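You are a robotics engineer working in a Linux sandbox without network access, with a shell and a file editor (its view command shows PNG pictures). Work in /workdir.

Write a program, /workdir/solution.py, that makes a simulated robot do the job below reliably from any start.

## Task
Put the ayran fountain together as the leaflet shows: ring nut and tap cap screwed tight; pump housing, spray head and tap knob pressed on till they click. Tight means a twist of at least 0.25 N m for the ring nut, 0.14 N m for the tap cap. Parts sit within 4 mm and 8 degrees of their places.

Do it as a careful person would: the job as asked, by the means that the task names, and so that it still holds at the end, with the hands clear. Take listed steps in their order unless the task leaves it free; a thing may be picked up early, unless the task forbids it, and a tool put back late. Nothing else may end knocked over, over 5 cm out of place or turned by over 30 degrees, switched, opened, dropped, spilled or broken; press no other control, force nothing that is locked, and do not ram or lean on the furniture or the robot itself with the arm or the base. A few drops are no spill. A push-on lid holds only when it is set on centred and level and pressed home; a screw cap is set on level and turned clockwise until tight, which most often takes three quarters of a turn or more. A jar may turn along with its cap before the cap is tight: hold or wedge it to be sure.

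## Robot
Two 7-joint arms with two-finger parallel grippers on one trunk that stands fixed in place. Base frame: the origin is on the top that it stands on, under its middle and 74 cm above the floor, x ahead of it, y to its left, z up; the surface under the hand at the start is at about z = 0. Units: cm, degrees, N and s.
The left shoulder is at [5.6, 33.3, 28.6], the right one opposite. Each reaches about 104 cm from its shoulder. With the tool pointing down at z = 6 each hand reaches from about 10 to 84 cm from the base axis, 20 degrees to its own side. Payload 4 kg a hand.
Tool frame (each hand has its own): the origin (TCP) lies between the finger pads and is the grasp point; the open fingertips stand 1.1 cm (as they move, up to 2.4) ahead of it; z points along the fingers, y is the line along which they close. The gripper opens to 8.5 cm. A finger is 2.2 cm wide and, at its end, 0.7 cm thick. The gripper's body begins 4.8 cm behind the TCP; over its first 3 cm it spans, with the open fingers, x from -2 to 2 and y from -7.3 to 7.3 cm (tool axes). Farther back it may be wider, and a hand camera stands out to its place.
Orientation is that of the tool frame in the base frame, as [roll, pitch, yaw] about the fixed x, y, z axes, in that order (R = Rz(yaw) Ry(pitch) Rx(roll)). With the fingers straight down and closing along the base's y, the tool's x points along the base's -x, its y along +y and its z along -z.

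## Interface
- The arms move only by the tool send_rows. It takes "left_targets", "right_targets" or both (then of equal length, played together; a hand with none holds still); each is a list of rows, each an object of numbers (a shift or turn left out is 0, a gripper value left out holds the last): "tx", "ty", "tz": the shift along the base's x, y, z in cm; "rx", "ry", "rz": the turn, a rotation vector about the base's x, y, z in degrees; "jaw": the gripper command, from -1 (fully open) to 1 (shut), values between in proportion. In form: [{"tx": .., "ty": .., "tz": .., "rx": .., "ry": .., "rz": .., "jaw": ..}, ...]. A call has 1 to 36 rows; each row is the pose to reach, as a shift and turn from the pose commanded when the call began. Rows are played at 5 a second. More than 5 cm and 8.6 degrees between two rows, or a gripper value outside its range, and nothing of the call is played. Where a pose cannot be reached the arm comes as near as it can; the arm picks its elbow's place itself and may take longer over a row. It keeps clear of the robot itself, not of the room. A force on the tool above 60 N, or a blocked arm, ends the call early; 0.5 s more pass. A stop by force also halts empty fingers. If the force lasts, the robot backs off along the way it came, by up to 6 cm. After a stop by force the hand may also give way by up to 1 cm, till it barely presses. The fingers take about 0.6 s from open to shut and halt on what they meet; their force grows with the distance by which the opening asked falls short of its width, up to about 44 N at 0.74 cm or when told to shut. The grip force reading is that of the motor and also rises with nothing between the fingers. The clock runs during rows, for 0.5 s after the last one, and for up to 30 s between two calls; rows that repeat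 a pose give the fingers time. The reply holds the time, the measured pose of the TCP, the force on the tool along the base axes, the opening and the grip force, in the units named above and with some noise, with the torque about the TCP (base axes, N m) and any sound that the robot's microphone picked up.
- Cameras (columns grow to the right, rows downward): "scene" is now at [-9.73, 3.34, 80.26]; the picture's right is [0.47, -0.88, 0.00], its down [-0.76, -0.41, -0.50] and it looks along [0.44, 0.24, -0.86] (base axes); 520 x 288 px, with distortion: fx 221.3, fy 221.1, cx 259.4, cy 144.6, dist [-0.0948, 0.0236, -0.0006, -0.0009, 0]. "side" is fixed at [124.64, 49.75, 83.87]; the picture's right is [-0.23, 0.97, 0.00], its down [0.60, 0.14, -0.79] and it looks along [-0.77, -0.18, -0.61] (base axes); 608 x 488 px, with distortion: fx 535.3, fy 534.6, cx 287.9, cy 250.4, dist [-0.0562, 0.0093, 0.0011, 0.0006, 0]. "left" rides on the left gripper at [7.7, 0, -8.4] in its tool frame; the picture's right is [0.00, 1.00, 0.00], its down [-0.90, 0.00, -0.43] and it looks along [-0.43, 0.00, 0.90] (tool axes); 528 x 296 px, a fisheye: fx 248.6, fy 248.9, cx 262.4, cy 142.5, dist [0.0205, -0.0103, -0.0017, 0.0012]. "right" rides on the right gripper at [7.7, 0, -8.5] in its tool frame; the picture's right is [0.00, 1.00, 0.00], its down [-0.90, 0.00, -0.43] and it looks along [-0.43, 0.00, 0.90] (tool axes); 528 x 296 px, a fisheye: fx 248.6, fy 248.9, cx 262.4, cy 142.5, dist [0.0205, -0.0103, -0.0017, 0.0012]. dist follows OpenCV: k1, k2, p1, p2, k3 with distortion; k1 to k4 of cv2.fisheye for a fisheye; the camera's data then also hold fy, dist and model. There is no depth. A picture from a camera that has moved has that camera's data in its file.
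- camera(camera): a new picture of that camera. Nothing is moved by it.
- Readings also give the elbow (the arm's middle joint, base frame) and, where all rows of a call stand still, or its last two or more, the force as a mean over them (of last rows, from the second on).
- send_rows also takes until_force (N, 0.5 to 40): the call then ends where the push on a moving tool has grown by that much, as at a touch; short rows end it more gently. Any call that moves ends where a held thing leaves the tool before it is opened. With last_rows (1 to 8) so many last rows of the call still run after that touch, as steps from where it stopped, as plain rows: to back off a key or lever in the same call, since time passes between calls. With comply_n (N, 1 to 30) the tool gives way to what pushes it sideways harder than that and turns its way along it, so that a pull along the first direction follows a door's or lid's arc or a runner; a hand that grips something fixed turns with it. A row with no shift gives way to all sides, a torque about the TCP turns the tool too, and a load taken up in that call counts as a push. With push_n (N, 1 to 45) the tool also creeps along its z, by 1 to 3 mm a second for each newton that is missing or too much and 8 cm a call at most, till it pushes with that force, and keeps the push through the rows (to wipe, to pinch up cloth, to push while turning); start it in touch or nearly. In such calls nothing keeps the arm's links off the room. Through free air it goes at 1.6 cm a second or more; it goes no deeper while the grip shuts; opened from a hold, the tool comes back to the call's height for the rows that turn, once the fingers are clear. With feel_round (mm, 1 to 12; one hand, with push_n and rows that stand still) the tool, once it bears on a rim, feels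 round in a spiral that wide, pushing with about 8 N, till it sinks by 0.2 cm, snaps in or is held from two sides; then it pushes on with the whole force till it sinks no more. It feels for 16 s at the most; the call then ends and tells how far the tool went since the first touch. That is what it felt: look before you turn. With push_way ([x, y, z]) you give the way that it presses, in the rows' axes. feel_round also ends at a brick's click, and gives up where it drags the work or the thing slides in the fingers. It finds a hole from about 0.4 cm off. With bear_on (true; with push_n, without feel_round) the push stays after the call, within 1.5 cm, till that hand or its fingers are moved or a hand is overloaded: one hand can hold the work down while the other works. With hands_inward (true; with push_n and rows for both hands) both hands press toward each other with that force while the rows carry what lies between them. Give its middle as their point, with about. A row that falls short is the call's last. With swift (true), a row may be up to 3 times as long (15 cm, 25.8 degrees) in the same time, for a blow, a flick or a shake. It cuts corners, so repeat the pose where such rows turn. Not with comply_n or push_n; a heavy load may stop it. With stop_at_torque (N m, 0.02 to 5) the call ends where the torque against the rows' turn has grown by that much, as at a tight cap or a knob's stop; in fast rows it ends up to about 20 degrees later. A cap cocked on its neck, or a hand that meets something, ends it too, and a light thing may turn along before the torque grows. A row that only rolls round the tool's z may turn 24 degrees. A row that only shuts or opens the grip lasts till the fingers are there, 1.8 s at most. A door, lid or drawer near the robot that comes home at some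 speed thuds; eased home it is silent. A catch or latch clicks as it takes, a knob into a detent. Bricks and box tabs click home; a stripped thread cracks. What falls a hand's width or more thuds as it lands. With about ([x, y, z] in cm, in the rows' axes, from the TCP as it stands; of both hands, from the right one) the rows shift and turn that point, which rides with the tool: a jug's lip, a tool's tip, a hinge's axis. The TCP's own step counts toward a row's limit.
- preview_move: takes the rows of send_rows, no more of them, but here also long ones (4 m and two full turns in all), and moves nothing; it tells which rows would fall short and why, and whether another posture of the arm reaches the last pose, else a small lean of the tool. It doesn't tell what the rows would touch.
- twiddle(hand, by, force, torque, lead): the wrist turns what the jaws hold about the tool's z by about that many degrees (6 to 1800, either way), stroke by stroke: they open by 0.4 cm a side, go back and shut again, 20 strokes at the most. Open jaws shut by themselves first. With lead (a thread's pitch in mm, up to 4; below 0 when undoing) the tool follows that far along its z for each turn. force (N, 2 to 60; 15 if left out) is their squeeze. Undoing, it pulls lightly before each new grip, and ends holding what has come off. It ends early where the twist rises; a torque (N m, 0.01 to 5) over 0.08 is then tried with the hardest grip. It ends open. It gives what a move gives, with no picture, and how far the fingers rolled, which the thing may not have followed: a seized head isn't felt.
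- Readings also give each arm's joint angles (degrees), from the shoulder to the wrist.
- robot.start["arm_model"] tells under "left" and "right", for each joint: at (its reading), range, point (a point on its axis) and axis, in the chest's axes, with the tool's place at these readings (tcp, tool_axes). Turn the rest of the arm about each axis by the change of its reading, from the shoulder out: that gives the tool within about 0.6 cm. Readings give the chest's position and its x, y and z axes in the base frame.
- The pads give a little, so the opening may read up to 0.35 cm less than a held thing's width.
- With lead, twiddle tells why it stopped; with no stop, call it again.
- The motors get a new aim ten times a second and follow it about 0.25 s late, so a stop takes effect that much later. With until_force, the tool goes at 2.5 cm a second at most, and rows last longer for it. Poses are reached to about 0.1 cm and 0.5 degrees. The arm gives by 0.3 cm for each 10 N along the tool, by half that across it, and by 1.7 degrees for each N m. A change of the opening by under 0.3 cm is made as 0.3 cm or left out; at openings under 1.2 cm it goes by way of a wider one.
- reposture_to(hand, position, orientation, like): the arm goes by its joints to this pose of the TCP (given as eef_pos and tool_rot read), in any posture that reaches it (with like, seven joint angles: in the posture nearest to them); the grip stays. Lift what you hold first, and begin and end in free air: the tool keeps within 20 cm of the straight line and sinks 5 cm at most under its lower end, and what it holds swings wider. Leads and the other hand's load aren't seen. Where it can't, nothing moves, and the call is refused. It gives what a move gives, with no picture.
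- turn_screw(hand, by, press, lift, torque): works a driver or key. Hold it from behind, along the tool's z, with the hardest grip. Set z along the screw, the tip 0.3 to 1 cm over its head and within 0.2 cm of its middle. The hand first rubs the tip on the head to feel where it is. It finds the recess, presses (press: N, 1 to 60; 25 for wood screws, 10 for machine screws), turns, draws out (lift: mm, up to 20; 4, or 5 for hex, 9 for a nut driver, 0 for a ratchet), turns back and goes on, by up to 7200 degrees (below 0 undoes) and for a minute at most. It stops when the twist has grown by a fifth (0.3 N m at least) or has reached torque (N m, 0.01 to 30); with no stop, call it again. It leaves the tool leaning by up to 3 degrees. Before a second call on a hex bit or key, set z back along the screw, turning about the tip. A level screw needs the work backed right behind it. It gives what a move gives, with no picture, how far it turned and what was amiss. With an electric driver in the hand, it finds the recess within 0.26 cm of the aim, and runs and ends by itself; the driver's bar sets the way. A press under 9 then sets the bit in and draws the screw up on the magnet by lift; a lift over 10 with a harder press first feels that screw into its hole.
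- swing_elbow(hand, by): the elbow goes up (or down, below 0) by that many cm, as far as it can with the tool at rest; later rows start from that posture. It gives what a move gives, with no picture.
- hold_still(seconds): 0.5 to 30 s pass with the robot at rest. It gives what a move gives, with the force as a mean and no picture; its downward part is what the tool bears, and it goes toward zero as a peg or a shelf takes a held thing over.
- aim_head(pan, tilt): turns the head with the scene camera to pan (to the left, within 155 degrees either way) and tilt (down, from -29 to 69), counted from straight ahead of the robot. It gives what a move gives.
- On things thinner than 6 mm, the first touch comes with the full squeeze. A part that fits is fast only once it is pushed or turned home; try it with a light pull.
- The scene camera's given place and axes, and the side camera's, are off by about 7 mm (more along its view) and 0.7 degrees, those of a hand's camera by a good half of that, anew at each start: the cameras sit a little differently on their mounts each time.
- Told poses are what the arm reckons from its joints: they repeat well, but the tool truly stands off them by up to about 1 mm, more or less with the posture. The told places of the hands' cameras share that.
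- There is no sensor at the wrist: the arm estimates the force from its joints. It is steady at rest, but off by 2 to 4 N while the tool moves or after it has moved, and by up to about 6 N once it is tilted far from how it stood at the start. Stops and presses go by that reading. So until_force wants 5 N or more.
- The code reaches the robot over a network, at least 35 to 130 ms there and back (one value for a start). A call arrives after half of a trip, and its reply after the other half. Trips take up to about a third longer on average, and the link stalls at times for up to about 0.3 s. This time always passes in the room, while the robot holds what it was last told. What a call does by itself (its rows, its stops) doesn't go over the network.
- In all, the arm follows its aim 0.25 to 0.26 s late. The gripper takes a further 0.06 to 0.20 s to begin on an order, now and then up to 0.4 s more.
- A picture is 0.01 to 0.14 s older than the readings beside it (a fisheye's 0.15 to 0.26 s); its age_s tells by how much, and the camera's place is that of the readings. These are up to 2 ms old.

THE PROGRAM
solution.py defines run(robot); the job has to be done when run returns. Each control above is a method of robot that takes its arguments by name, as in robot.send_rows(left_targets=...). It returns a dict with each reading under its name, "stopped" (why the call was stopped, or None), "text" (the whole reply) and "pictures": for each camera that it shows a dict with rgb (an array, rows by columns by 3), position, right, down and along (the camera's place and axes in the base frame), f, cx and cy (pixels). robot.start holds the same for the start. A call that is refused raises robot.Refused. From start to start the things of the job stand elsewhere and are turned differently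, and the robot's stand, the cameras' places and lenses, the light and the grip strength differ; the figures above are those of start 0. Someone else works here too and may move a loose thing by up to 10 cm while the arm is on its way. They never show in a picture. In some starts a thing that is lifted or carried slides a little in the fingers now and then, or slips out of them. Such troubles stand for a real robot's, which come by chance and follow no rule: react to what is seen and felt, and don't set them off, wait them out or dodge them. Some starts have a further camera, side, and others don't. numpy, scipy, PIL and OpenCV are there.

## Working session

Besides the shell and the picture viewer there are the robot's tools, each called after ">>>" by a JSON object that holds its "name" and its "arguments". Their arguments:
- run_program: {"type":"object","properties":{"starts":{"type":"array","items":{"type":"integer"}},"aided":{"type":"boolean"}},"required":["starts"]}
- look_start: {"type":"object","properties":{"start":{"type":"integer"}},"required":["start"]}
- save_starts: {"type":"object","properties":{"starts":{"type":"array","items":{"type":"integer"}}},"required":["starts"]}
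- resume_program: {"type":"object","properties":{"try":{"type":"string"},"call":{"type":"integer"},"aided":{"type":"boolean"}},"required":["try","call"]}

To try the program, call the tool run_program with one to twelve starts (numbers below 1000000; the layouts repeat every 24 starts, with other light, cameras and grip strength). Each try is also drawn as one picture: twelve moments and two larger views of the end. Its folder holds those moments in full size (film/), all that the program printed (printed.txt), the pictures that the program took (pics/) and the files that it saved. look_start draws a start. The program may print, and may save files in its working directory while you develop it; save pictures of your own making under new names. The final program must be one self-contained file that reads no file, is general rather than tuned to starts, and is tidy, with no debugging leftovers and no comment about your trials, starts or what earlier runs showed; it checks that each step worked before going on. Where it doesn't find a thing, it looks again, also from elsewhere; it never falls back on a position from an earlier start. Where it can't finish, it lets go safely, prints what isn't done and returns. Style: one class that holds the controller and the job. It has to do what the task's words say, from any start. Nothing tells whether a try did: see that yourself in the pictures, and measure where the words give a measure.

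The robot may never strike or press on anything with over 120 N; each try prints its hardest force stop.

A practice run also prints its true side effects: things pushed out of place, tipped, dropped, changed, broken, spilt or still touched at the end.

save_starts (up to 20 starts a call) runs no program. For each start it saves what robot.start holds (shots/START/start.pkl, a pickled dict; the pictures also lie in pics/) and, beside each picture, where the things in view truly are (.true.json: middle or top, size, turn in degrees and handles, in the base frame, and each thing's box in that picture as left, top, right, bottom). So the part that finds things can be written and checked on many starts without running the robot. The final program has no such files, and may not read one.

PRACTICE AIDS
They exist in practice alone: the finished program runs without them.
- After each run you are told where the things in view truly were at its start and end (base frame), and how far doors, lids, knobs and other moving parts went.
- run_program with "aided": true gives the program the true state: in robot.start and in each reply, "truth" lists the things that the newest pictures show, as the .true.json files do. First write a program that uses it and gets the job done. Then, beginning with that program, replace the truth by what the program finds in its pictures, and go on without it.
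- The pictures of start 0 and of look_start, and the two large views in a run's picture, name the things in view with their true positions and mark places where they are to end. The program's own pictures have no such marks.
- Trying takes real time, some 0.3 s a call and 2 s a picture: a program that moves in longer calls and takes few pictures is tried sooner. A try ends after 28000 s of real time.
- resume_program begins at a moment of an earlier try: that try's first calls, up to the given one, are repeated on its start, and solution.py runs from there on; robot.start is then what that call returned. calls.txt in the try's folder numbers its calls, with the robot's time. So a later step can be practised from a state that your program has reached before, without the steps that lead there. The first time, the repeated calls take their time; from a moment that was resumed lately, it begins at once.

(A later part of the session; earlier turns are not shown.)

View /workdir/tmp/m0.png

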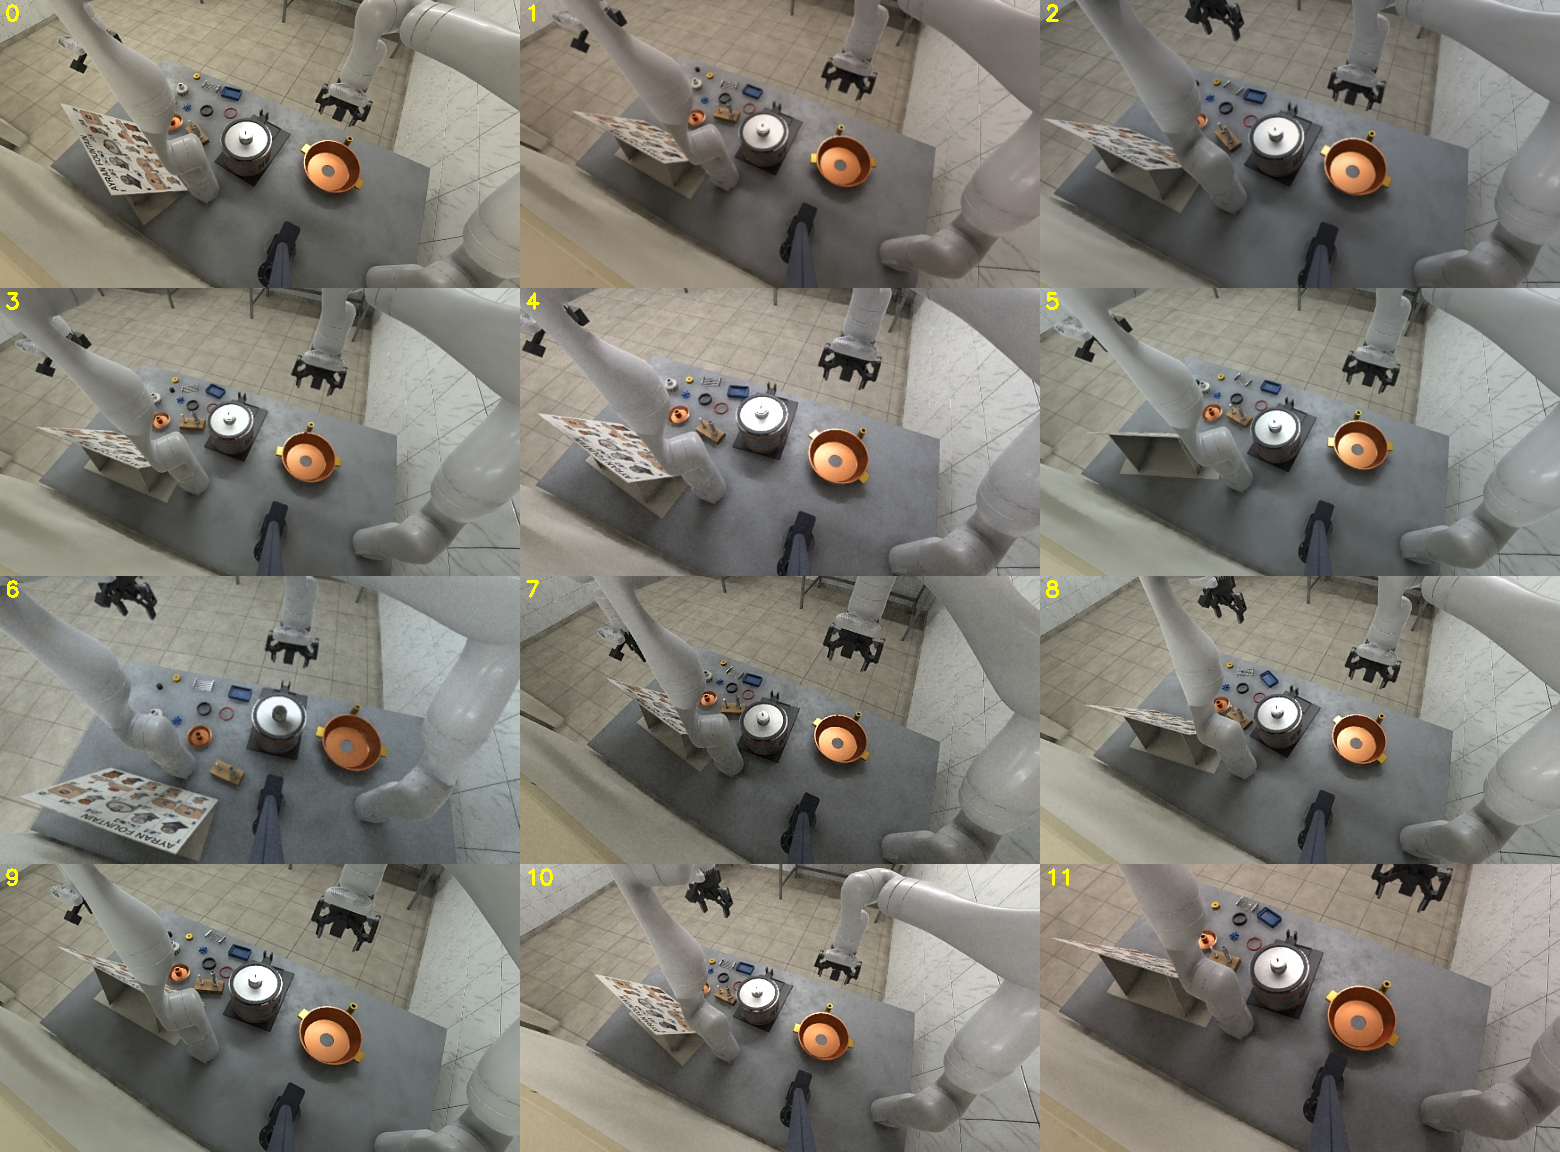

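View /workdir/tmp/m1.png

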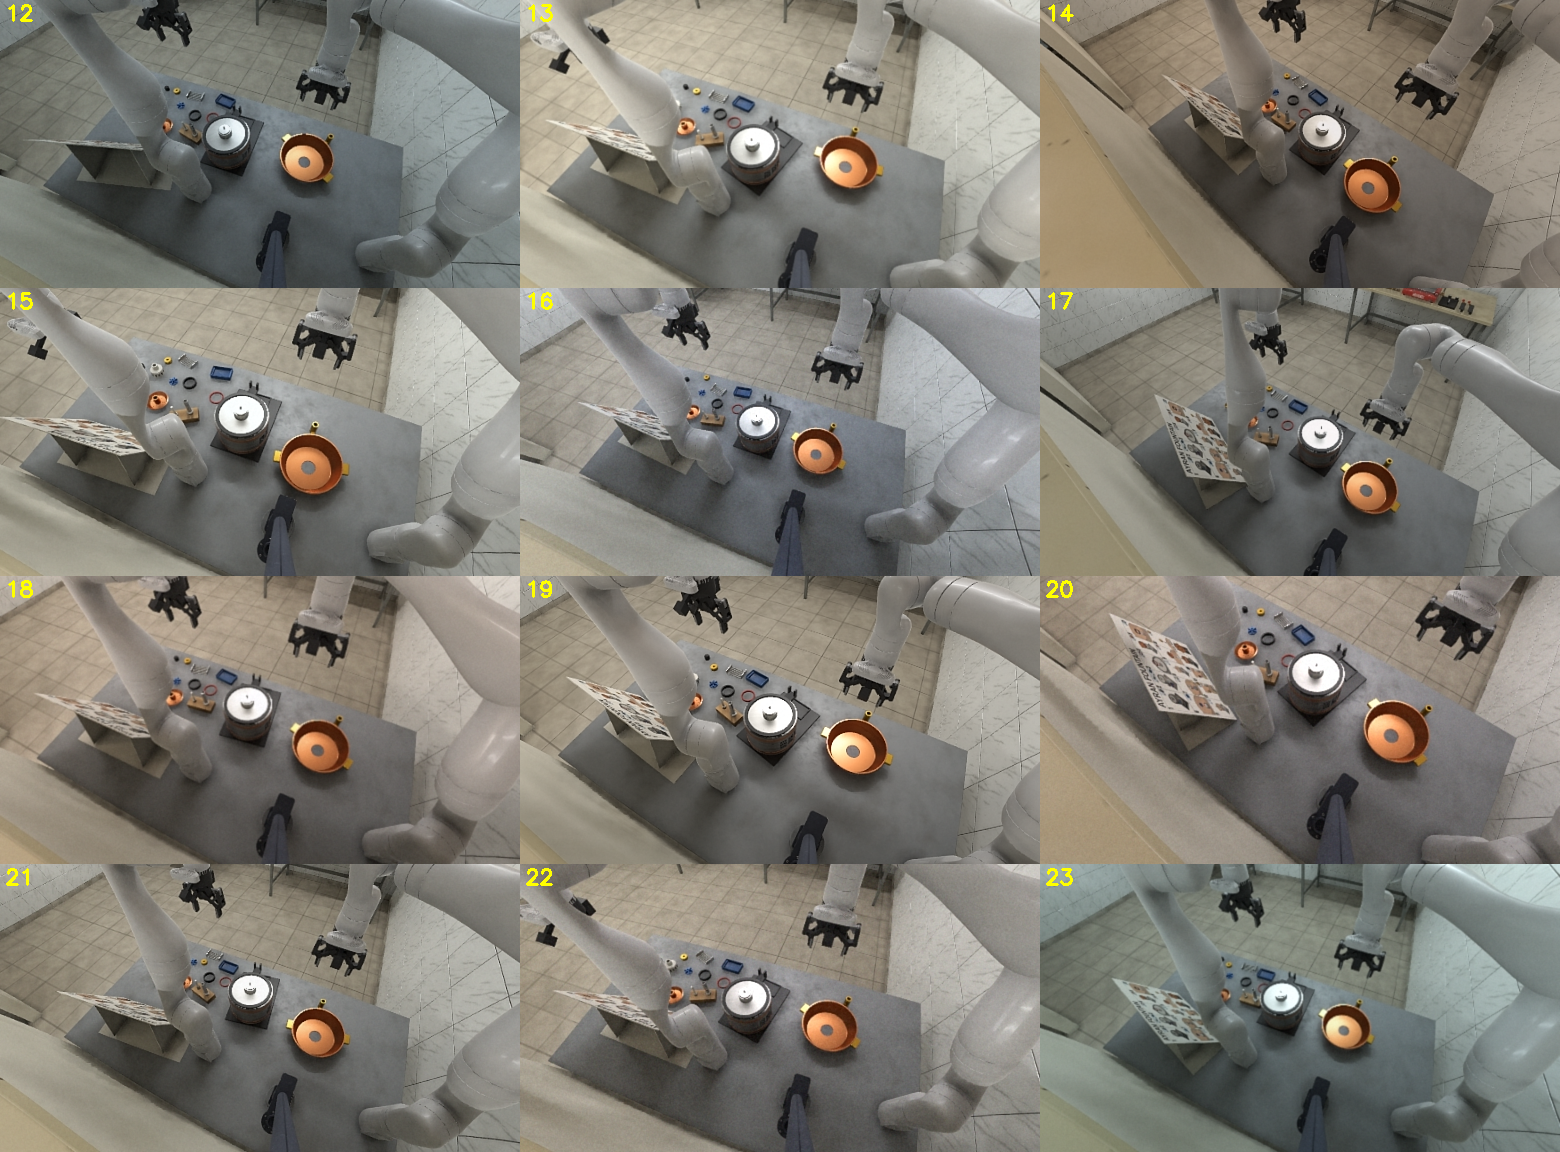

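```bash
cd /workdir; cat > tmp/b.py <<'E'
import pickle, json, cv2, numpy as np, glob
import collections
D=collections.defaultdict(dict)
for i in range(24):
    for f in glob.glob(f'shots/{i}/pics/*.true.json'):
        for t in json.load(open(f))['things']: D[t['name']][i]=t
for n in D:
    print(n, {tuple(t['size']) for t in D[n].values()})
    print('   ',' '.join(f"{i}:{t['centre'][0]:.0f},{t['centre'][1]:.0f},{t['yaw']:.0f}" for i,t in D[n].items()))
for i in range(24):
    s=pickle.load(open(f'shots/{i}/start.pkl','rb'))
    p=s['pictures']
    print(i,[(c,p[c]['rgb'].shape[:2],p[c]['f']) for c in p], p['side']['position'] if 'side' in p else None)
E
python3 tmp/b.py
```

```text
ayran fountain {(19.0, 28.0, 18.7)}
    0:30,26,85 1:29,25,90 2:32,25,85 3:34,28,88 4:38,26,94 5:30,26,87 6:31,3,90 7:28,28,97 8:31,27,83 9:35,27,97 10:34,29,87 11:28,27,96 12:31,30,92 13:29,26,76 14:31,27,91 15:31,23,91 16:33,25,89 17:39,25,89 18:36,25,97 19:33,26,77 20:33,26,79 21:36,27,100 22:31,26,80 23:36,28,91
drip tray {(9.0, 5.6, 2.2)}
    0:50,50,100 1:48,45,89 2:49,46,93 3:50,46,80 4:48,44,105 5:51,42,91 6:40,21,88 7:47,49,97 8:49,45,62 9:49,45,97 10:49,47,91 11:49,45,74 12:50,43,83 13:50,45,84 14:48,44,82 15:50,43,101 16:49,44,98 17:50,47,91 18:49,44,83 19:50,46,82 20:48,45,76 21:47,47,89 22:48,44,88 23:49,46,92
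drip grid {(8.1, 4.6, 2.0)}
    0:50,61,97 1:48,57,105 2:50,58,78 3:48,60,120 4:50,58,108 5:51,57,77 6:40,37,95 7:47,59,85 8:49,58,117 9:51,60,87 10:49,57,95 11:52,56,86 12:48,59,96 13:49,58,91 14:51,58,78 15:50,61,75 16:46,57,80 17:51,60,91 18:49,58,102 19:49,57,92 20:50,57,73 21:52,58,90 22:49,60,69 23:50,57,100
basin gasket {(5.8, 5.8, 0.8)}
    0:40,44,79 1:39,41,81 2:37,42,110 3:41,43,100 4:38,47,110 5:40,41,102 6:30,24,81 7:39,46,81 8:37,44,84 9:37,44,88 10:38,45,122 11:36,44,118 12:39,44,90 13:39,44,90 14:37,43,93 15:37,40,99 16:39,42,89 17:38,44,78 18:40,48,111 19:40,45,108 20:34,42,97 21:39,44,87 22:38,45,99 23:41,43,97
copper basin {(25.6, 26.6, 6.0)}
    0:37,-5,80 1:32,-5,111 2:33,-2,81 3:32,-5,99 4:34,-6,64 5:37,-5,107 6:29,-24,84 7:37,-2,77 8:35,-5,66 9:32,-3,77 10:28,-2,95 11:25,-3,76 12:35,-3,61 13:40,-5,93 14:28,0,83 15:25,-3,100 16:31,-3,75 17:32,-2,81 18:33,-6,74 19:38,-3,90 20:32,-5,68 21:32,-4,98 22:33,-6,69 23:36,-2,80
impeller {(3.8, 3.8, 1.7)}
    0:34,64,87 1:34,63,90 2:42,65,83 3:40,61,102 4:39,65,70 5:38,64,91 6:22,42,115 7:39,63,75 8:36,62,97 9:43,60,85 10:41,64,95 11:36,53,118 12:40,63,109 13:40,60,112 14:38,64,116 15:38,61,81 16:42,65,102 17:38,62,83 18:38,65,64 19:39,62,93 20:38,64,101 21:43,66,96 22:39,64,104 23:41,65,79
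riser tube {(2.6, 2.6, 10.5)}
    0:22,47,67 1:31,46,99 2:25,44,64 3:30,45,106 4:25,42,78 5:30,44,79 6:6,14,79 7:29,44,115 8:23,43,75 9:29,44,113 10:29,44,85 11:24,47,95 12:26,46,79 13:28,46,121 14:26,44,91 15:26,45,122 16:29,47,103 17:26,45,116 18:31,44,96 19:28,44,76 20:24,43,109 21:27,47,76 22:30,47,112 23:31,42,93
froth dish {(9.2, 9.2, 3.4)}
    0:24,64,87 1:24,61,83 2:28,63,96 3:25,63,86 4:28,62,107 5:28,60,94 6:18,30,83 7:27,62,81 8:26,58,86 9:27,61,90 10:29,62,89 11:30,62,86 12:26,64,90 13:28,63,78 14:29,60,99 15:27,62,79 16:28,63,90 17:28,62,85 18:29,61,87 19:26,64,89 20:28,59,97 21:29,63,89 22:25,63,86 23:28,61,76
tap piston {(1.4, 1.4, 8.2)}
    0:24,52,67 1:30,51,99 2:27,49,64 3:28,50,106 4:26,47,78 5:31,50,79 6:7,19,79 7:27,49,115 8:24,49,75 9:26,49,113 10:29,50,85 11:24,53,95 12:28,51,79 13:25,51,121 14:26,50,91 15:23,50,122 16:27,52,103 17:24,50,116 18:31,50,96 19:29,49,76 20:22,48,109 21:29,53,76 22:27,52,112 23:31,47,93
ring nut {(5.9, 5.9, 1.5)}
    0:36,54,124 1:40,55,89 2:39,55,115 3:39,53,93 4:40,55,89 5:39,54,106 6:30,33,82 7:38,55,78 8:39,54,83 9:37,53,92 10:39,55,59 11:44,56,81 12:37,53,106 13:40,52,87 14:39,53,114 15:40,54,83 16:38,53,90 17:40,56,84 18:40,56,89 19:38,54,77 20:38,56,85 21:38,53,91 22:39,55,73 23:41,54,81
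pump housing {(5.4, 5.4, 5.2)}
    0:41,71,89 1:40,72,84 2:38,72,94 3:35,72,94 4:40,73,87 5:39,71,86 6:22,50,93 7:38,70,87 8:36,70,93 9:36,71,77 10:40,71,95 11:39,72,90 12:38,73,75 13:36,73,114 14:39,74,116 15:40,70,81 16:40,76,71 17:39,71,75 18:40,74,99 19:36,71,101 20:32,72,97 21:32,73,87 22:39,72,84 23:39,76,109
spray head {(4.0, 4.0, 2.7)}
    0:32,71,92 1:32,74,127 2:27,76,67 3:25,76,123 4:28,76,77 5:31,76,71 6:6,42,116 7:30,76,65 8:24,70,83 9:27,74,105 10:32,73,102 11:26,73,112 12:27,73,92 13:25,75,72 14:27,72,84 15:29,76,60 16:33,78,82 17:30,77,111 18:32,75,60 19:24,74,102 20:24,72,97 21:24,75,97 22:25,74,85 23:28,77,71
tap cap {(3.3, 3.3, 1.6)}
    0:52,72,64 1:49,70,86 2:51,66,89 3:50,70,81 4:47,68,78 5:48,68,105 6:41,50,80 7:51,69,115 8:49,69,84 9:46,70,84 10:47,66,72 11:46,68,92 12:47,70,78 13:48,70,73 14:50,66,102 15:48,70,84 16:53,68,77 17:52,68,110 18:51,67,107 19:47,68,79 20:48,68,110 21:45,61,88 22:46,70,79 23:48,69,56
tap knob {(2.4, 2.4, 2.4)}
    0:38,78,82 1:50,79,110 2:47,75,125 3:44,68,97 4:34,81,120 5:41,78,81 6:36,55,72 7:40,81,100 8:37,79,58 9:43,80,85 10:46,79,81 11:39,80,63 12:47,76,71 13:48,77,114 14:38,81,71 15:40,79,97 16:48,79,87 17:50,74,105 18:50,73,96 19:51,75,113 20:45,75,114 21:44,75,129 22:40,81,77 23:50,76,112
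leaflet {(42.0, 19.3, 26.5)}
    0:-0,62,72 1:2,62,89 3:4,61,91 4:3,63,81 5:4,64,109 7:9,62,84 9:11,64,91 13:7,67,94 14:6,65,88 15:1,64,96 16:10,69,88 19:7,68,85 20:1,65,72 22:8,62,90
drying block {(11.0, 5.0, 2.7)}
    0:23,50,67 1:31,48,99 2:26,46,64 3:29,47,106 4:26,44,78 5:30,47,79 6:7,16,79 7:28,47,115 8:24,46,75 9:28,46,113 10:29,47,85 11:24,50,95 12:27,48,79 13:27,49,121 14:26,47,91 15:24,47,122 16:28,50,103 17:25,47,116 18:31,47,96 19:29,46,76 20:23,46,109 21:28,50,76 22:28,49,112 23:31,45,93
0 [('scene', (288, 520), 221.3), ('right', (296, 528), 248.6), ('left', (296, 528), 248.6), ('side', (488, 608), 535.3)] [124.64  49.75  83.87]
1 [('scene', (288, 520), 212.5), ('right', (296, 528), 248.6), ('left', (296, 528), 248.6), ('side', (488, 608), 641.3)] [ 55.11 158.03 124.67]
2 [('scene', (288, 520), 244.0), ('right', (296, 528), 248.6), ('left', (296, 528), 248.6), ('side', (488, 608), 641.3)] [143.91 131.27 124.47]
3 [('scene', (288, 520), 206.9), ('right', (296, 528), 248.6), ('left', (296, 528), 248.6), ('side', (488, 608), 641.3)] [111.3  107.11 116.68]
4 [('scene', (288, 520), 235.8), ('right', (296, 528), 248.6), ('left', (296, 528), 248.6), ('side', (488, 608), 468.5)] [99.8  75.76 75.66]
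5 [('scene', (288, 520), 217.0), ('right', (296, 528), 248.6), ('left', (296, 528), 248.6), ('side', (488, 608), 641.3)] [-80.41 161.75 140.74]
6 [('scene', (288, 520), 229.1), ('right', (296, 528), 248.6), ('left', (296, 528), 248.6), ('side', (488, 608), 641.3)] [ 78.95 163.47 105.62]
7 [('scene', (288, 520), 208.6), ('right', (296, 528), 248.6), ('left', (296, 528), 248.6), ('side', (488, 608), 534.5)] [ 46.87 126.75  80.39]
8 [('scene', (288, 520), 212.6), ('right', (296, 528), 248.6), ('left', (296, 528), 248.6), ('side', (488, 608), 641.3)] [-42.92 164.29  98.11]
9 [('scene', (288, 520), 241.7), ('right', (296, 528), 248.6), ('left', (296, 528), 248.6), ('side', (488, 608), 581.9)] [ 81.72  92.33 104.29]
10 [('scene', (288, 520), 193.7), ('right', (296, 528), 248.6), ('left', (296, 528), 248.6), ('side', (488, 608), 641.3)] [139.16  23.69  96.8 ]
11 [('scene', (288, 520), 252.1), ('right', (296, 528), 248.6), ('left', (296, 528), 248.6), ('side', (488, 608), 641.3)] [ 79.36 192.71 103.51]
12 [('scene', (288, 520), 210.0), ('right', (296, 528), 248.6), ('left', (296, 528), 248.6), ('side', (488, 608), 641.3)] [ -8.39 144.72 131.75]
13 [('scene', (288, 520), 233.3), ('right', (296, 528), 248.6), ('left', (296, 528), 248.6), ('side', (488, 608), 641.3)] [125.79 150.5  128.77]
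14 [('scene', (288, 520), 205.5), ('right', (296, 528), 248.6), ('left', (296, 528), 248.6), ('side', (488, 608), 610.1)] [ 25.56 139.88  79.94]
15 [('scene', (288, 520), 235.1), ('right', (296, 528), 248.6), ('left', (296, 528), 248.6), ('side', (488, 608), 641.3)] [ 12.21 187.12  77.35]
16 [('scene', (288, 520), 192.8), ('right', (296, 528), 248.6), ('left', (296, 528), 248.6), ('side', (488, 608), 641.3)] [ 83.14 139.44 112.82]
17 [('scene', (288, 520), 209.0), ('right', (296, 528), 248.6), ('left', (296, 528), 248.6), ('side', (488, 608), 641.3)] [135.94 146.66 105.01]
18 [('scene', (288, 520), 225.3), ('right', (296, 528), 248.6), ('left', (296, 528), 248.6), ('side', (488, 608), 641.3)] [ 75.98 141.32 115.53]
19 [('scene', (288, 520), 241.8), ('right', (296, 528), 248.6), ('left', (296, 528), 248.6), ('side', (488, 608), 641.3)] [ 55.68 161.93 100.23]
20 [('scene', (288, 520), 246.7), ('right', (296, 528), 248.6), ('left', (296, 528), 248.6), ('side', (488, 608), 563.3)] [ 96.01  72.44 108.46]
21 [('scene', (288, 520), 200.9), ('right', (296, 528), 248.6), ('left', (296, 528), 248.6), ('side', (488, 608), 641.3)] [-12.22 179.79 138.99]
22 [('scene', (288, 520), 218.2), ('right', (296, 528), 248.6), ('left', (296, 528), 248.6), ('side', (488, 608), 641.3)] [ 33.44 121.28 126.85]
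23 [('scene', (288, 520), 195.5), ('right', (296, 528), 248.6), ('left', (296, 528), 248.6), ('side', (488, 608), 549.6)] [92.24 90.56 85.22]
```

```bash
cd /workdir; mkdir -p dev; cat > dev/base.py <<'E'
import numpy as np, cv2, json, pickle
from scipy.spatial.transform import Rotation as Rot

def down(yaw=0.0, pitch=0.0):
    """fingers down; yaw 0: camera on the robot's side looking ahead."""
    return Rot.from_euler('z', yaw, degrees=True) * Rot.from_euler('y', pitch, degrees=True) * Rot.from_euler('xyz', [180, 0, 180], degrees=True)

class Base:
    def __init__(self, robot):
        self.robot = robot
        self.r = robot.start
        self.truth = {}
        self.note(robot.start)
    def note(self, r):
        if 'left_eef_pos' in r: self.r = r
        t = r.get('truth')
        if t:
            for x in (t['things'] if isinstance(t, dict) else t): self.truth[x['name']] = x
        return r
    def pos(self, h): return np.array(self.r[h + '_eef_pos'], float)
    def rot(self, h): return Rot.from_euler('xyz', self.r[h + '_tool_rot'], degrees=True)
    def rows(self, h, p=None, R=None, jaw=None, step=4.0, turn=8.0, hold=0):
        d = np.zeros(3) if p is None else np.array(p, float) - self.pos(h)
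        w = np.zeros(3) if R is None else (R * self.rot(h).inv()).as_rotvec(degrees=True)
        n = int(max(1, np.ceil(np.linalg.norm(d) / step), np.ceil(np.linalg.norm(w) / turn)))
        return d, w, n
    def move(self, h, p=None, R=None, jaw=None, step=4.0, turn=8.0, hold=0, **kw):
        d, w, n = self.rows(h, p, R, jaw, step, turn)
        k = int(np.ceil(n / 32)); m = int(np.ceil(n / k))
        for j in range(k):
            rows = []
            for i in list(range(1, m + 1)) + [m] * (hold if j == k - 1 else 0):
                row = dict(zip(('tx', 'ty', 'tz', 'rx', 'ry', 'rz'), map(float, np.r_[d, w] * i / m / k)))
                if jaw is not None: row['jaw'] = float(jaw)
                rows.append(row)
            r = self.note(self.robot.send_rows(**{h + '_targets': rows}, **kw))
            if r['stopped']:
                print('stopped:', r['stopped']); break
        return r
    def look(self, cam):
        r = self.note(self.robot.camera(camera=cam))
        return r['pictures'][cam]
    def cam_to(self, h, target, dist, R):
        along = R.apply([-0.43, 0, 0.903])
        c = np.array(target) - along * dist
        return c - R.apply([7.7, 0, -8.4])
E
cat > dev/x1.py <<'E'
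def run(robot):
    b = Base(robot)
    print(robot.start.get('truth'))
    h = 'left'
    r = b.move(h, [35, 60, 36], down(80))
    print(r.keys()); print(r['text'])
    r = b.move(h, [35, 55, 36], down(162))
    print(r['text'])
    L = b.truth['leaflet']; c = np.array(L['centre']); a = np.radians(L['yaw'])
    u = np.array([np.cos(a), np.sin(a), 0]); n = np.array([np.sin(a), -np.cos(a), 0])
    up = np.array([0, 0, 1]) * 0.83 - n * 0.55
    R = down(L['yaw'] + 90, -25)
    b.move(h, b.cam_to(h, c, 34, R), R, hold=2); p = b.look(h); print(b.r['text'])
    for v in (8, 0, -6):
        for s in ((-12, 0, 12) if v != 0 else (12, 0, -12)):
            b.move(h, b.cam_to(h, c + u * s + up * v, 19, R), R, hold=2); b.look(h)
            print(b.pos(h), b.r['left_joint angles'])
E
cat dev/base.py dev/x1.py > solution.py
```

```text
(no output)
```

>>> {"name": "run_program", "arguments": {"starts": [0], "aided": true}}

```text
start 0: the program ran to its end; ended at 22 s after 22 calls; force stops 0; side effects: none; picture: runs/003_start0/film.png
truly, at the start (base frame, cm): ayran fountain middle [29.7, 26.1, 9.4], turned 85.0 degrees; drip tray middle [50.3, 49.6, 1.1], turned 100.0 degrees; drip grid middle [49.5, 60.8, 1.0], turned 97.0 degrees; basin gasket middle [40.5, 44.0, 0.4], turned 79.0 degrees; copper basin middle [37.2, -4.9, 3.0], turned 80.0 degrees; impeller middle [33.7, 63.5, 0.9], turned 87.0 degrees; riser tube middle [22.2, 47.2, 5.8], turned 67.0 degrees; froth dish middle [23.6, 63.7, 1.7], turned 87.0 degrees; tap piston middle [24.5, 52.3, 4.6], turned 67.0 degrees; ring nut middle [36.3, 54.2, 0.8], turned 124.0 degrees; pump housing middle [40.6, 71.3, 2.6], turned 89.0 degrees; spray head middle [32.3, 70.8, 1.4], turned 92.0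 degrees; tap cap middle [52.0, 71.5, 0.8], turned 64.0 degrees; tap knob middle [38.0, 78.5, 1.2], turned 82.0 degrees; leaflet middle [-0.2, 61.8, 13.3], turned 72.0 degrees; drying block middle [23.3, 49.8, 1.4], turned 67.0 degrees
truly, at the end (base frame, cm): ayran fountain middle [29.7, 26.1, 9.4], turned 85.0 degrees; drip tray middle [50.3, 49.6, 1.1], turned 100.0 degrees; drip grid middle [49.5, 60.8, 1.0], turned 97.0 degrees; basin gasket middle [40.5, 44.0, 0.4], turned 79.0 degrees; copper basin middle [37.2, -4.9, 3.0], turned 80.0 degrees; impeller middle [33.7, 63.5, 0.9], turned 87.0 degrees; riser tube middle [22.2, 47.2, 5.8], turned 67.0 degrees; froth dish middle [23.6, 63.7, 1.7], turned 87.0 degrees; tap piston middle [24.5, 52.3, 4.6], turned 67.0 degrees; ring nut middle [36.3, 54.2, 0.8], turned 124.0 degrees; pump housing middle [40.6, 71.3, 2.6], turned 89.0 degrees; spray head middle [32.3, 70.8, 1.4], turned 92.0 degrees; tap cap middle [52.0, 71.5, 0.8], turned 64.0 degrees; tap knob middle [38.0, 78.5, 1.2], turned 82.0 degrees; leaflet middle [-0.2, 61.8, 13.3], turned 72.0 degrees; drying block middle [23.3, 49.8, 1.4], turned 67.0 degrees
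.0]]
head pan, tilt: [28.0, 59.8]
clock: 6.2
left_eef_pos: [34.85, 58.93, 35.95]
left_tool_rot: [-180.0, 0.2, -82.7]
left_contact_force: [1.2, -0.7, 1.6]
left_ft_torque: [0.18, 0.17, 0.05]
left_width: 8.53
left_grip_force: 0.0
left_joint angles: [5.4, 54.1, 122.2, 86.9, -50.7, 117.3, -175.0]
left_elbow: [40.39, 31.3, 52.79]
left hand out of reach, approached as far as the arm can: row 3 (row 3: joint 6, 7 at its end (1 is at the shoulder); short by 0.3 cm and 5.0 degrees)
right_eef_pos: [37.59, 1.94, 27.76]
right_tool_rot: [-180.0, 0.0, -180.0]
right_contact_force: [0.0, -0.1, -0.1]
right_ft_torque: [0.01, 0.02, 0.01]
right_width: 8.53
right_grip_force: 0.0
right_joint angles: [47.2, 23.6, -0.8, 81.9, 0.4, 74.5, 131.9]
right_elbow: [17.8, -21.01, 67.11]
left joints allow a turn about the tool's z of: [360.0, 0.0]
chest position: [-0.0, -0.01, 28.58]
chest axes: [[1.0, 0.0, 0.0], [0.0, 1.0, 0.0], [0.0, 0.0, 1.0]]
head pan, tilt: [28.0, 59.8]
clock: 7.1
left_eef_pos: [32.52, 58.72, 35.23]
left_tool_rot: [179.0, 2.8, -75.6]
left_contact_force: [1.6, -1.0, 1.5]
left_ft_torque: [0.16, 0.15, -0.04]
left_width: 8.53
left_grip_force: 0.1
left_joint angles: [5.2, 57.6, 127.8, 91.4, -49.6, 117.4, -175.4]
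left_elbow: [41.8, 31.3, 50.69]
left hand out of reach, approached as far as the arm can: row 2 (row 2: joint 6, 7 at its end (1 is at the shoulder); short by 2.1 cm and 8.0 degrees)
right_eef_pos: [37.58, 1.95, 27.77]
right_tool_rot: [-180.0, 0.0, -180.0]
right_contact_force: [0.0, -0.1, 0.0]
right_ft_torque: [0.0, 0.02, 0.01]
right_width: 8.53
right_grip_force: 0.0
right_joint angles: [47.2, 23.6, -0.8, 81.9, 0.4, 74.5, 131.9]
right_elbow: [17.8, -21.01, 67.11]
left joints allow a turn about the tool's z of: [360.0, 0.0]
chest position: [-0.0, -0.01, 28.58]
chest axes: [[1.0, 0.0, 0.0], [0.0, 1.0, 0.0], [0.0, 0.0, 1.0]]
head pan, tilt: [28.0, 59.8]
[-4.17 50.44 27.66] [-20.5, 58.7, 154.7, 134.7, -30.2, 77.1, -159.1]
[-0.45 61.89 27.67] [-30.1, 71.9, 142.3, 122.4, -46.3, 93.3, -169.2]
[ 2.92 72.24 27.7 ] [-45.0, 86.0, 148.0, 106.3, -63.2, 117.6, -175.6]
[ 3.24 72.08 26.96] [-44.3, 86.7, 147.7, 107.6, -63.5, 117.2, -175.3]
[ 3.74 60.59 21.07] [-28.4, 85.6, 145.2, 130.4, -50.0, 100.6, -168.0]
[ 0.84 51.7  21.01] [-20.4, 73.9, 152.4, 142.5, -36.6, 83.9, -159.7]
[ 0.82 51.72 21.02] [-20.4, 74.0, 152.3, 142.4, -36.6, 84.0, -159.7]
[ 6.96 59.47 16.07] [-20.6, 92.3, 140.5, 135.0, -53.0, 100.0, -175.5]
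[ 8.42 64.53 16.06] [-31.7, 102.2, 148.6, 126.7, -60.1, 117.4, -175.7]
```

```bash
cd /workdir; ls runs/003_start0 runs/003_start0/*/ | head -80; head -c 3000 runs/003_start0/printed.txt | tail -c 600; cat runs/003_start0/calls.txt | cut -c1-200
```

```text
runs/003_start0:
calls.txt
film
film.png
pics
printed.txt
solution.py

runs/003_start0/film/:
00_0s.png
01_0s.png
02_6s.png
03_6s.png
04_6s.png
05_12s.png
06_12s.png
07_18s.png
08_18s.png
09_18s.png
10_22s.png
11_22s.png

runs/003_start0/pics/:
000_left.json
000_left.png
000_right.json
000_right.png
000_scene.json
000_scene.png
000_side.json
000_side.png
005_left.json
005_left.png
007_left.json
007_left.png
010_left.json
010_left.png
012_left.json
012_left.png
014_left.json
014_left.png
016_left.json
016_left.png
019_left.json
019_left.png
021_left.json
021_left.png
023_left.json
023_left.png
025_left.json
025_left.png
ints allow a turn about the tool's z of", 'chest position', 'chest axes', 'head pan, tilt', 'truth', 'pictures'])
clock: 4.2
left_eef_pos: [34.86, 60.04, 36.04]
left_tool_rot: [-179.8, -0.1, -99.9]
left_contact_force: [1.1, -0.4, 1.0]
left_ft_torque: [-0.04, 0.12, -0.02]
left_width: 8.53
left_grip_force: 0.0
left_joint angles: [11.2, 36.9, 101.1, 85.7, -37.0, 100.2, -175.1]
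left_elbow: [31.51, 29.2, 61.91]
right_eef_pos: [37.58, 1.94, 27.77]
right_tool_rot: [-180.0, 0.0, -180.0]
right_contact_force: [0.0, -0.1, 0.1]
right_ft_torque: [0.01, 0.02, 0.01]
right_width: 8.53
right_grip_force: 0.1
ri1 4.2 s send_rows
2 6.2 s send_rows
3 7.1 s send_rows
4 7.2 s camera
5 10.2 s send_rows
6 10.3 s camera
7 12.1 s send_rows
8 12.2 s camera
9 13.5 s send_rows
10 13.6 s camera
11 14.3 s send_rows
12 14.4 s camera
13 16.2 s send_rows
14 16.3 s camera
15 18.1 s send_rows
16 18.1 s camera
17 18.9 s send_rows
18 19.0 s camera
19 20.6 s send_rows
20 20.7 s camera
21 21.7 s send_rows
22 21.8 s camera
```

View /workdir/runs/003_start0/film.png

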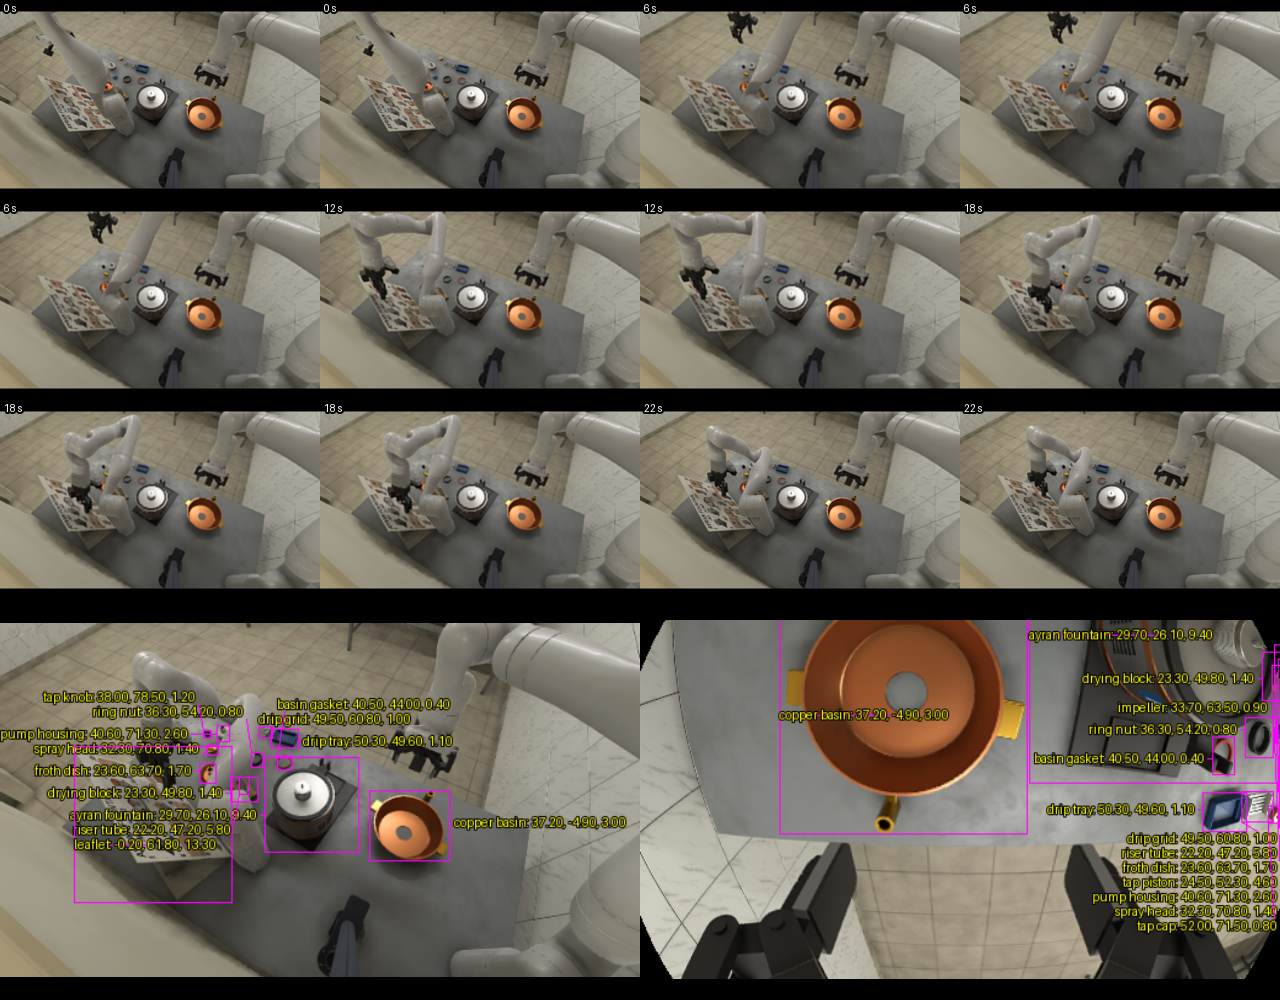

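```bash
cd /workdir; cat > tmp/mont.py <<'E'
import cv2, numpy as np, sys
# mont.py out cols scale files...
out, cols, sc = sys.argv[1], int(sys.argv[2]), float(sys.argv[3])
ims=[]
for f in sys.argv[4:]:
    i=cv2.imread(f); i=cv2.resize(i,None,fx=sc,fy=sc,interpolation=cv2.INTER_CUBIC if sc>1 else cv2.INTER_AREA)
    cv2.putText(i,f.split('/')[-1][:-4],(4,14),0,0.5,(0,255,255),1); ims.append(i)
H=max(i.shape[0] for i in ims); W=max(i.shape[1] for i in ims)
ims=[cv2.copyMakeBorder(i,0,H-i.shape[0],0,W-i.shape[1],0) for i in ims]
while len(ims)%cols: ims.append(np.zeros_like(ims[0]))
cv2.imwrite(out,np.vstack([np.hstack(ims[r:r+cols]) for r in range(0,len(ims),cols)]))
E
cd runs/003_start0/pics; python3 ../../../tmp/mont.py ../../../tmp/m.png 3 1 0{05,07,10,12,14,16,19,21,23}_left.png
```

```text
(no output)
```

View /workdir/tmp/m.png

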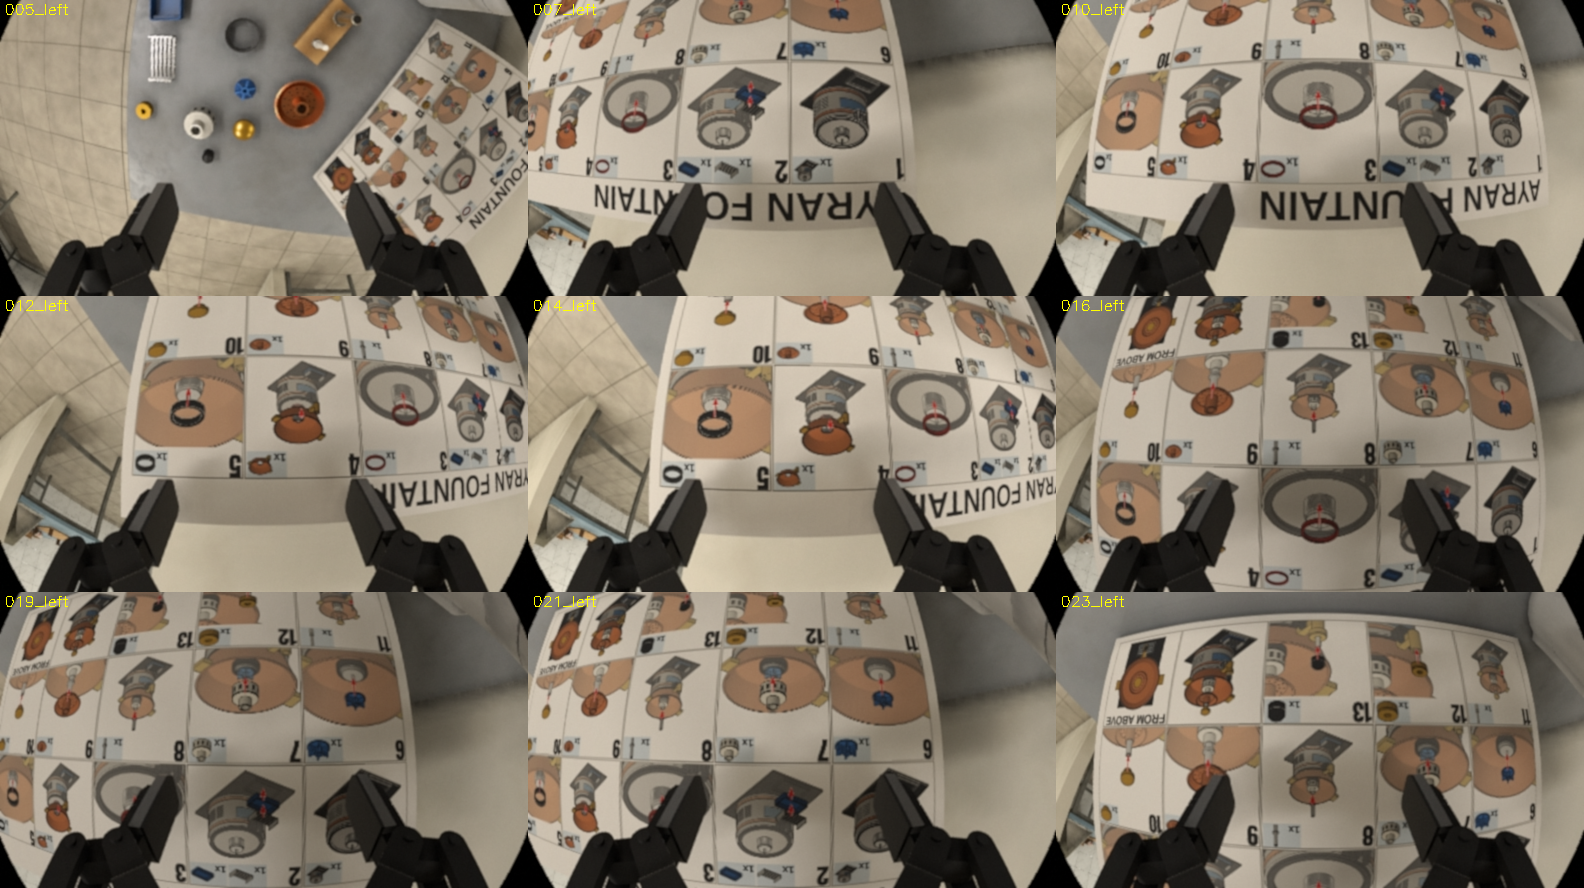

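```bash
cd /workdir; cat > dev/cam.py <<'E'
import numpy as np, cv2, json
class Cam:
    def __init__(s, p):
        s.rgb = p.get('rgb'); s.p = np.array(p['position'], float)
        s.R = np.array([p['right'], p['down'], p['along']], float)
        s.f = np.array([p['f'], p.get('fy', p['f'])]); s.c = np.array([p['cx'], p['cy']]); s.k = np.array(p['dist'], float); s.fish = p.get('model') == 'fisheye'
    def project(s, P):
        q = (np.asarray(P, float) - s.p) @ s.R.T
        if s.fish:
            r = np.hypot(q[..., 0], q[..., 1]) + 1e-9; t = np.arctan2(r, q[..., 2]); t2 = t * t
            d = t * (1 + t2 * (s.k[0] + t2 * (s.k[1] + t2 * (s.k[2] + t2 * s.k[3]))))
            return q[..., :2] * (d / r)[..., None] * s.f + s.c
        x = q[..., 0] / q[..., 2]; y = q[..., 1] / q[..., 2]; r2 = x * x + y * y; k = s.k
        g = 1 + r2 * (k[0] + r2 * (k[1] + r2 * k[4]))
        return np.stack([x * g + 2 * k[2] * x * y + k[3] * (r2 + 2 * x * x), y * g + k[2] * (r2 + 2 * y * y) + 2 * k[3] * x * y], -1) * s.f + s.c
    def ray(s, uv):
        m = (np.asarray(uv, float) - s.c) / s.f; d = np.hypot(m[..., 0], m[..., 1]) + 1e-9; t = d.copy()
        for _ in range(8):
            t2 = t * t; t = d / (1 + t2 * (s.k[0] + t2 * (s.k[1] + t2 * (s.k[2] + t2 * s.k[3]))))
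        return np.concatenate([m * (np.sin(t) / d)[..., None], np.cos(t)[..., None]], -1) @ s.R
    def plane(s, o, u, v, w, h, res):
        a, b = np.meshgrid(np.arange(-w / 2, w / 2, res), np.arange(-h / 2, h / 2, res))
        m = s.project(np.array(o) + a[..., None] * np.array(u) + b[..., None] * np.array(v)).astype(np.float32)
        return cv2.remap(s.rgb, m[..., 0], m[..., 1], cv2.INTER_CUBIC)
def load(f):
    p = json.load(open(f[:-4] + '.json')); p['rgb'] = cv2.imread(f)[..., ::-1].copy(); return Cam(p)
E
cat > tmp/l.py <<'E'
import sys; sys.path.insert(0,'dev')
from cam import *
a=np.radians(72); u=np.array([np.cos(a),np.sin(a),0]); n=np.array([np.sin(a),-np.cos(a),0]); up=np.array([0,0,1])*0.83-n*0.55
c=np.array([-0.2,61.8,13.3])
def g(f,s,v,w=24,h=14):
    C=load(f'runs/003_start0/pics/{f}_left.png'); return C.plane(c+u*s+up*v,u,-up,w,h,0.031)[...,::-1]
cv2.imwrite('tmp/m.png',np.vstack([np.hstack([g('007',-10,6),g('012',10,6)]),np.hstack([g('019',-10,-3),g('016',10,-3)]),np.hstack([g('023',-10,-9),g('025',10,-9)])]))
E
python3 tmp/l.py
```

```text
(no output)
```

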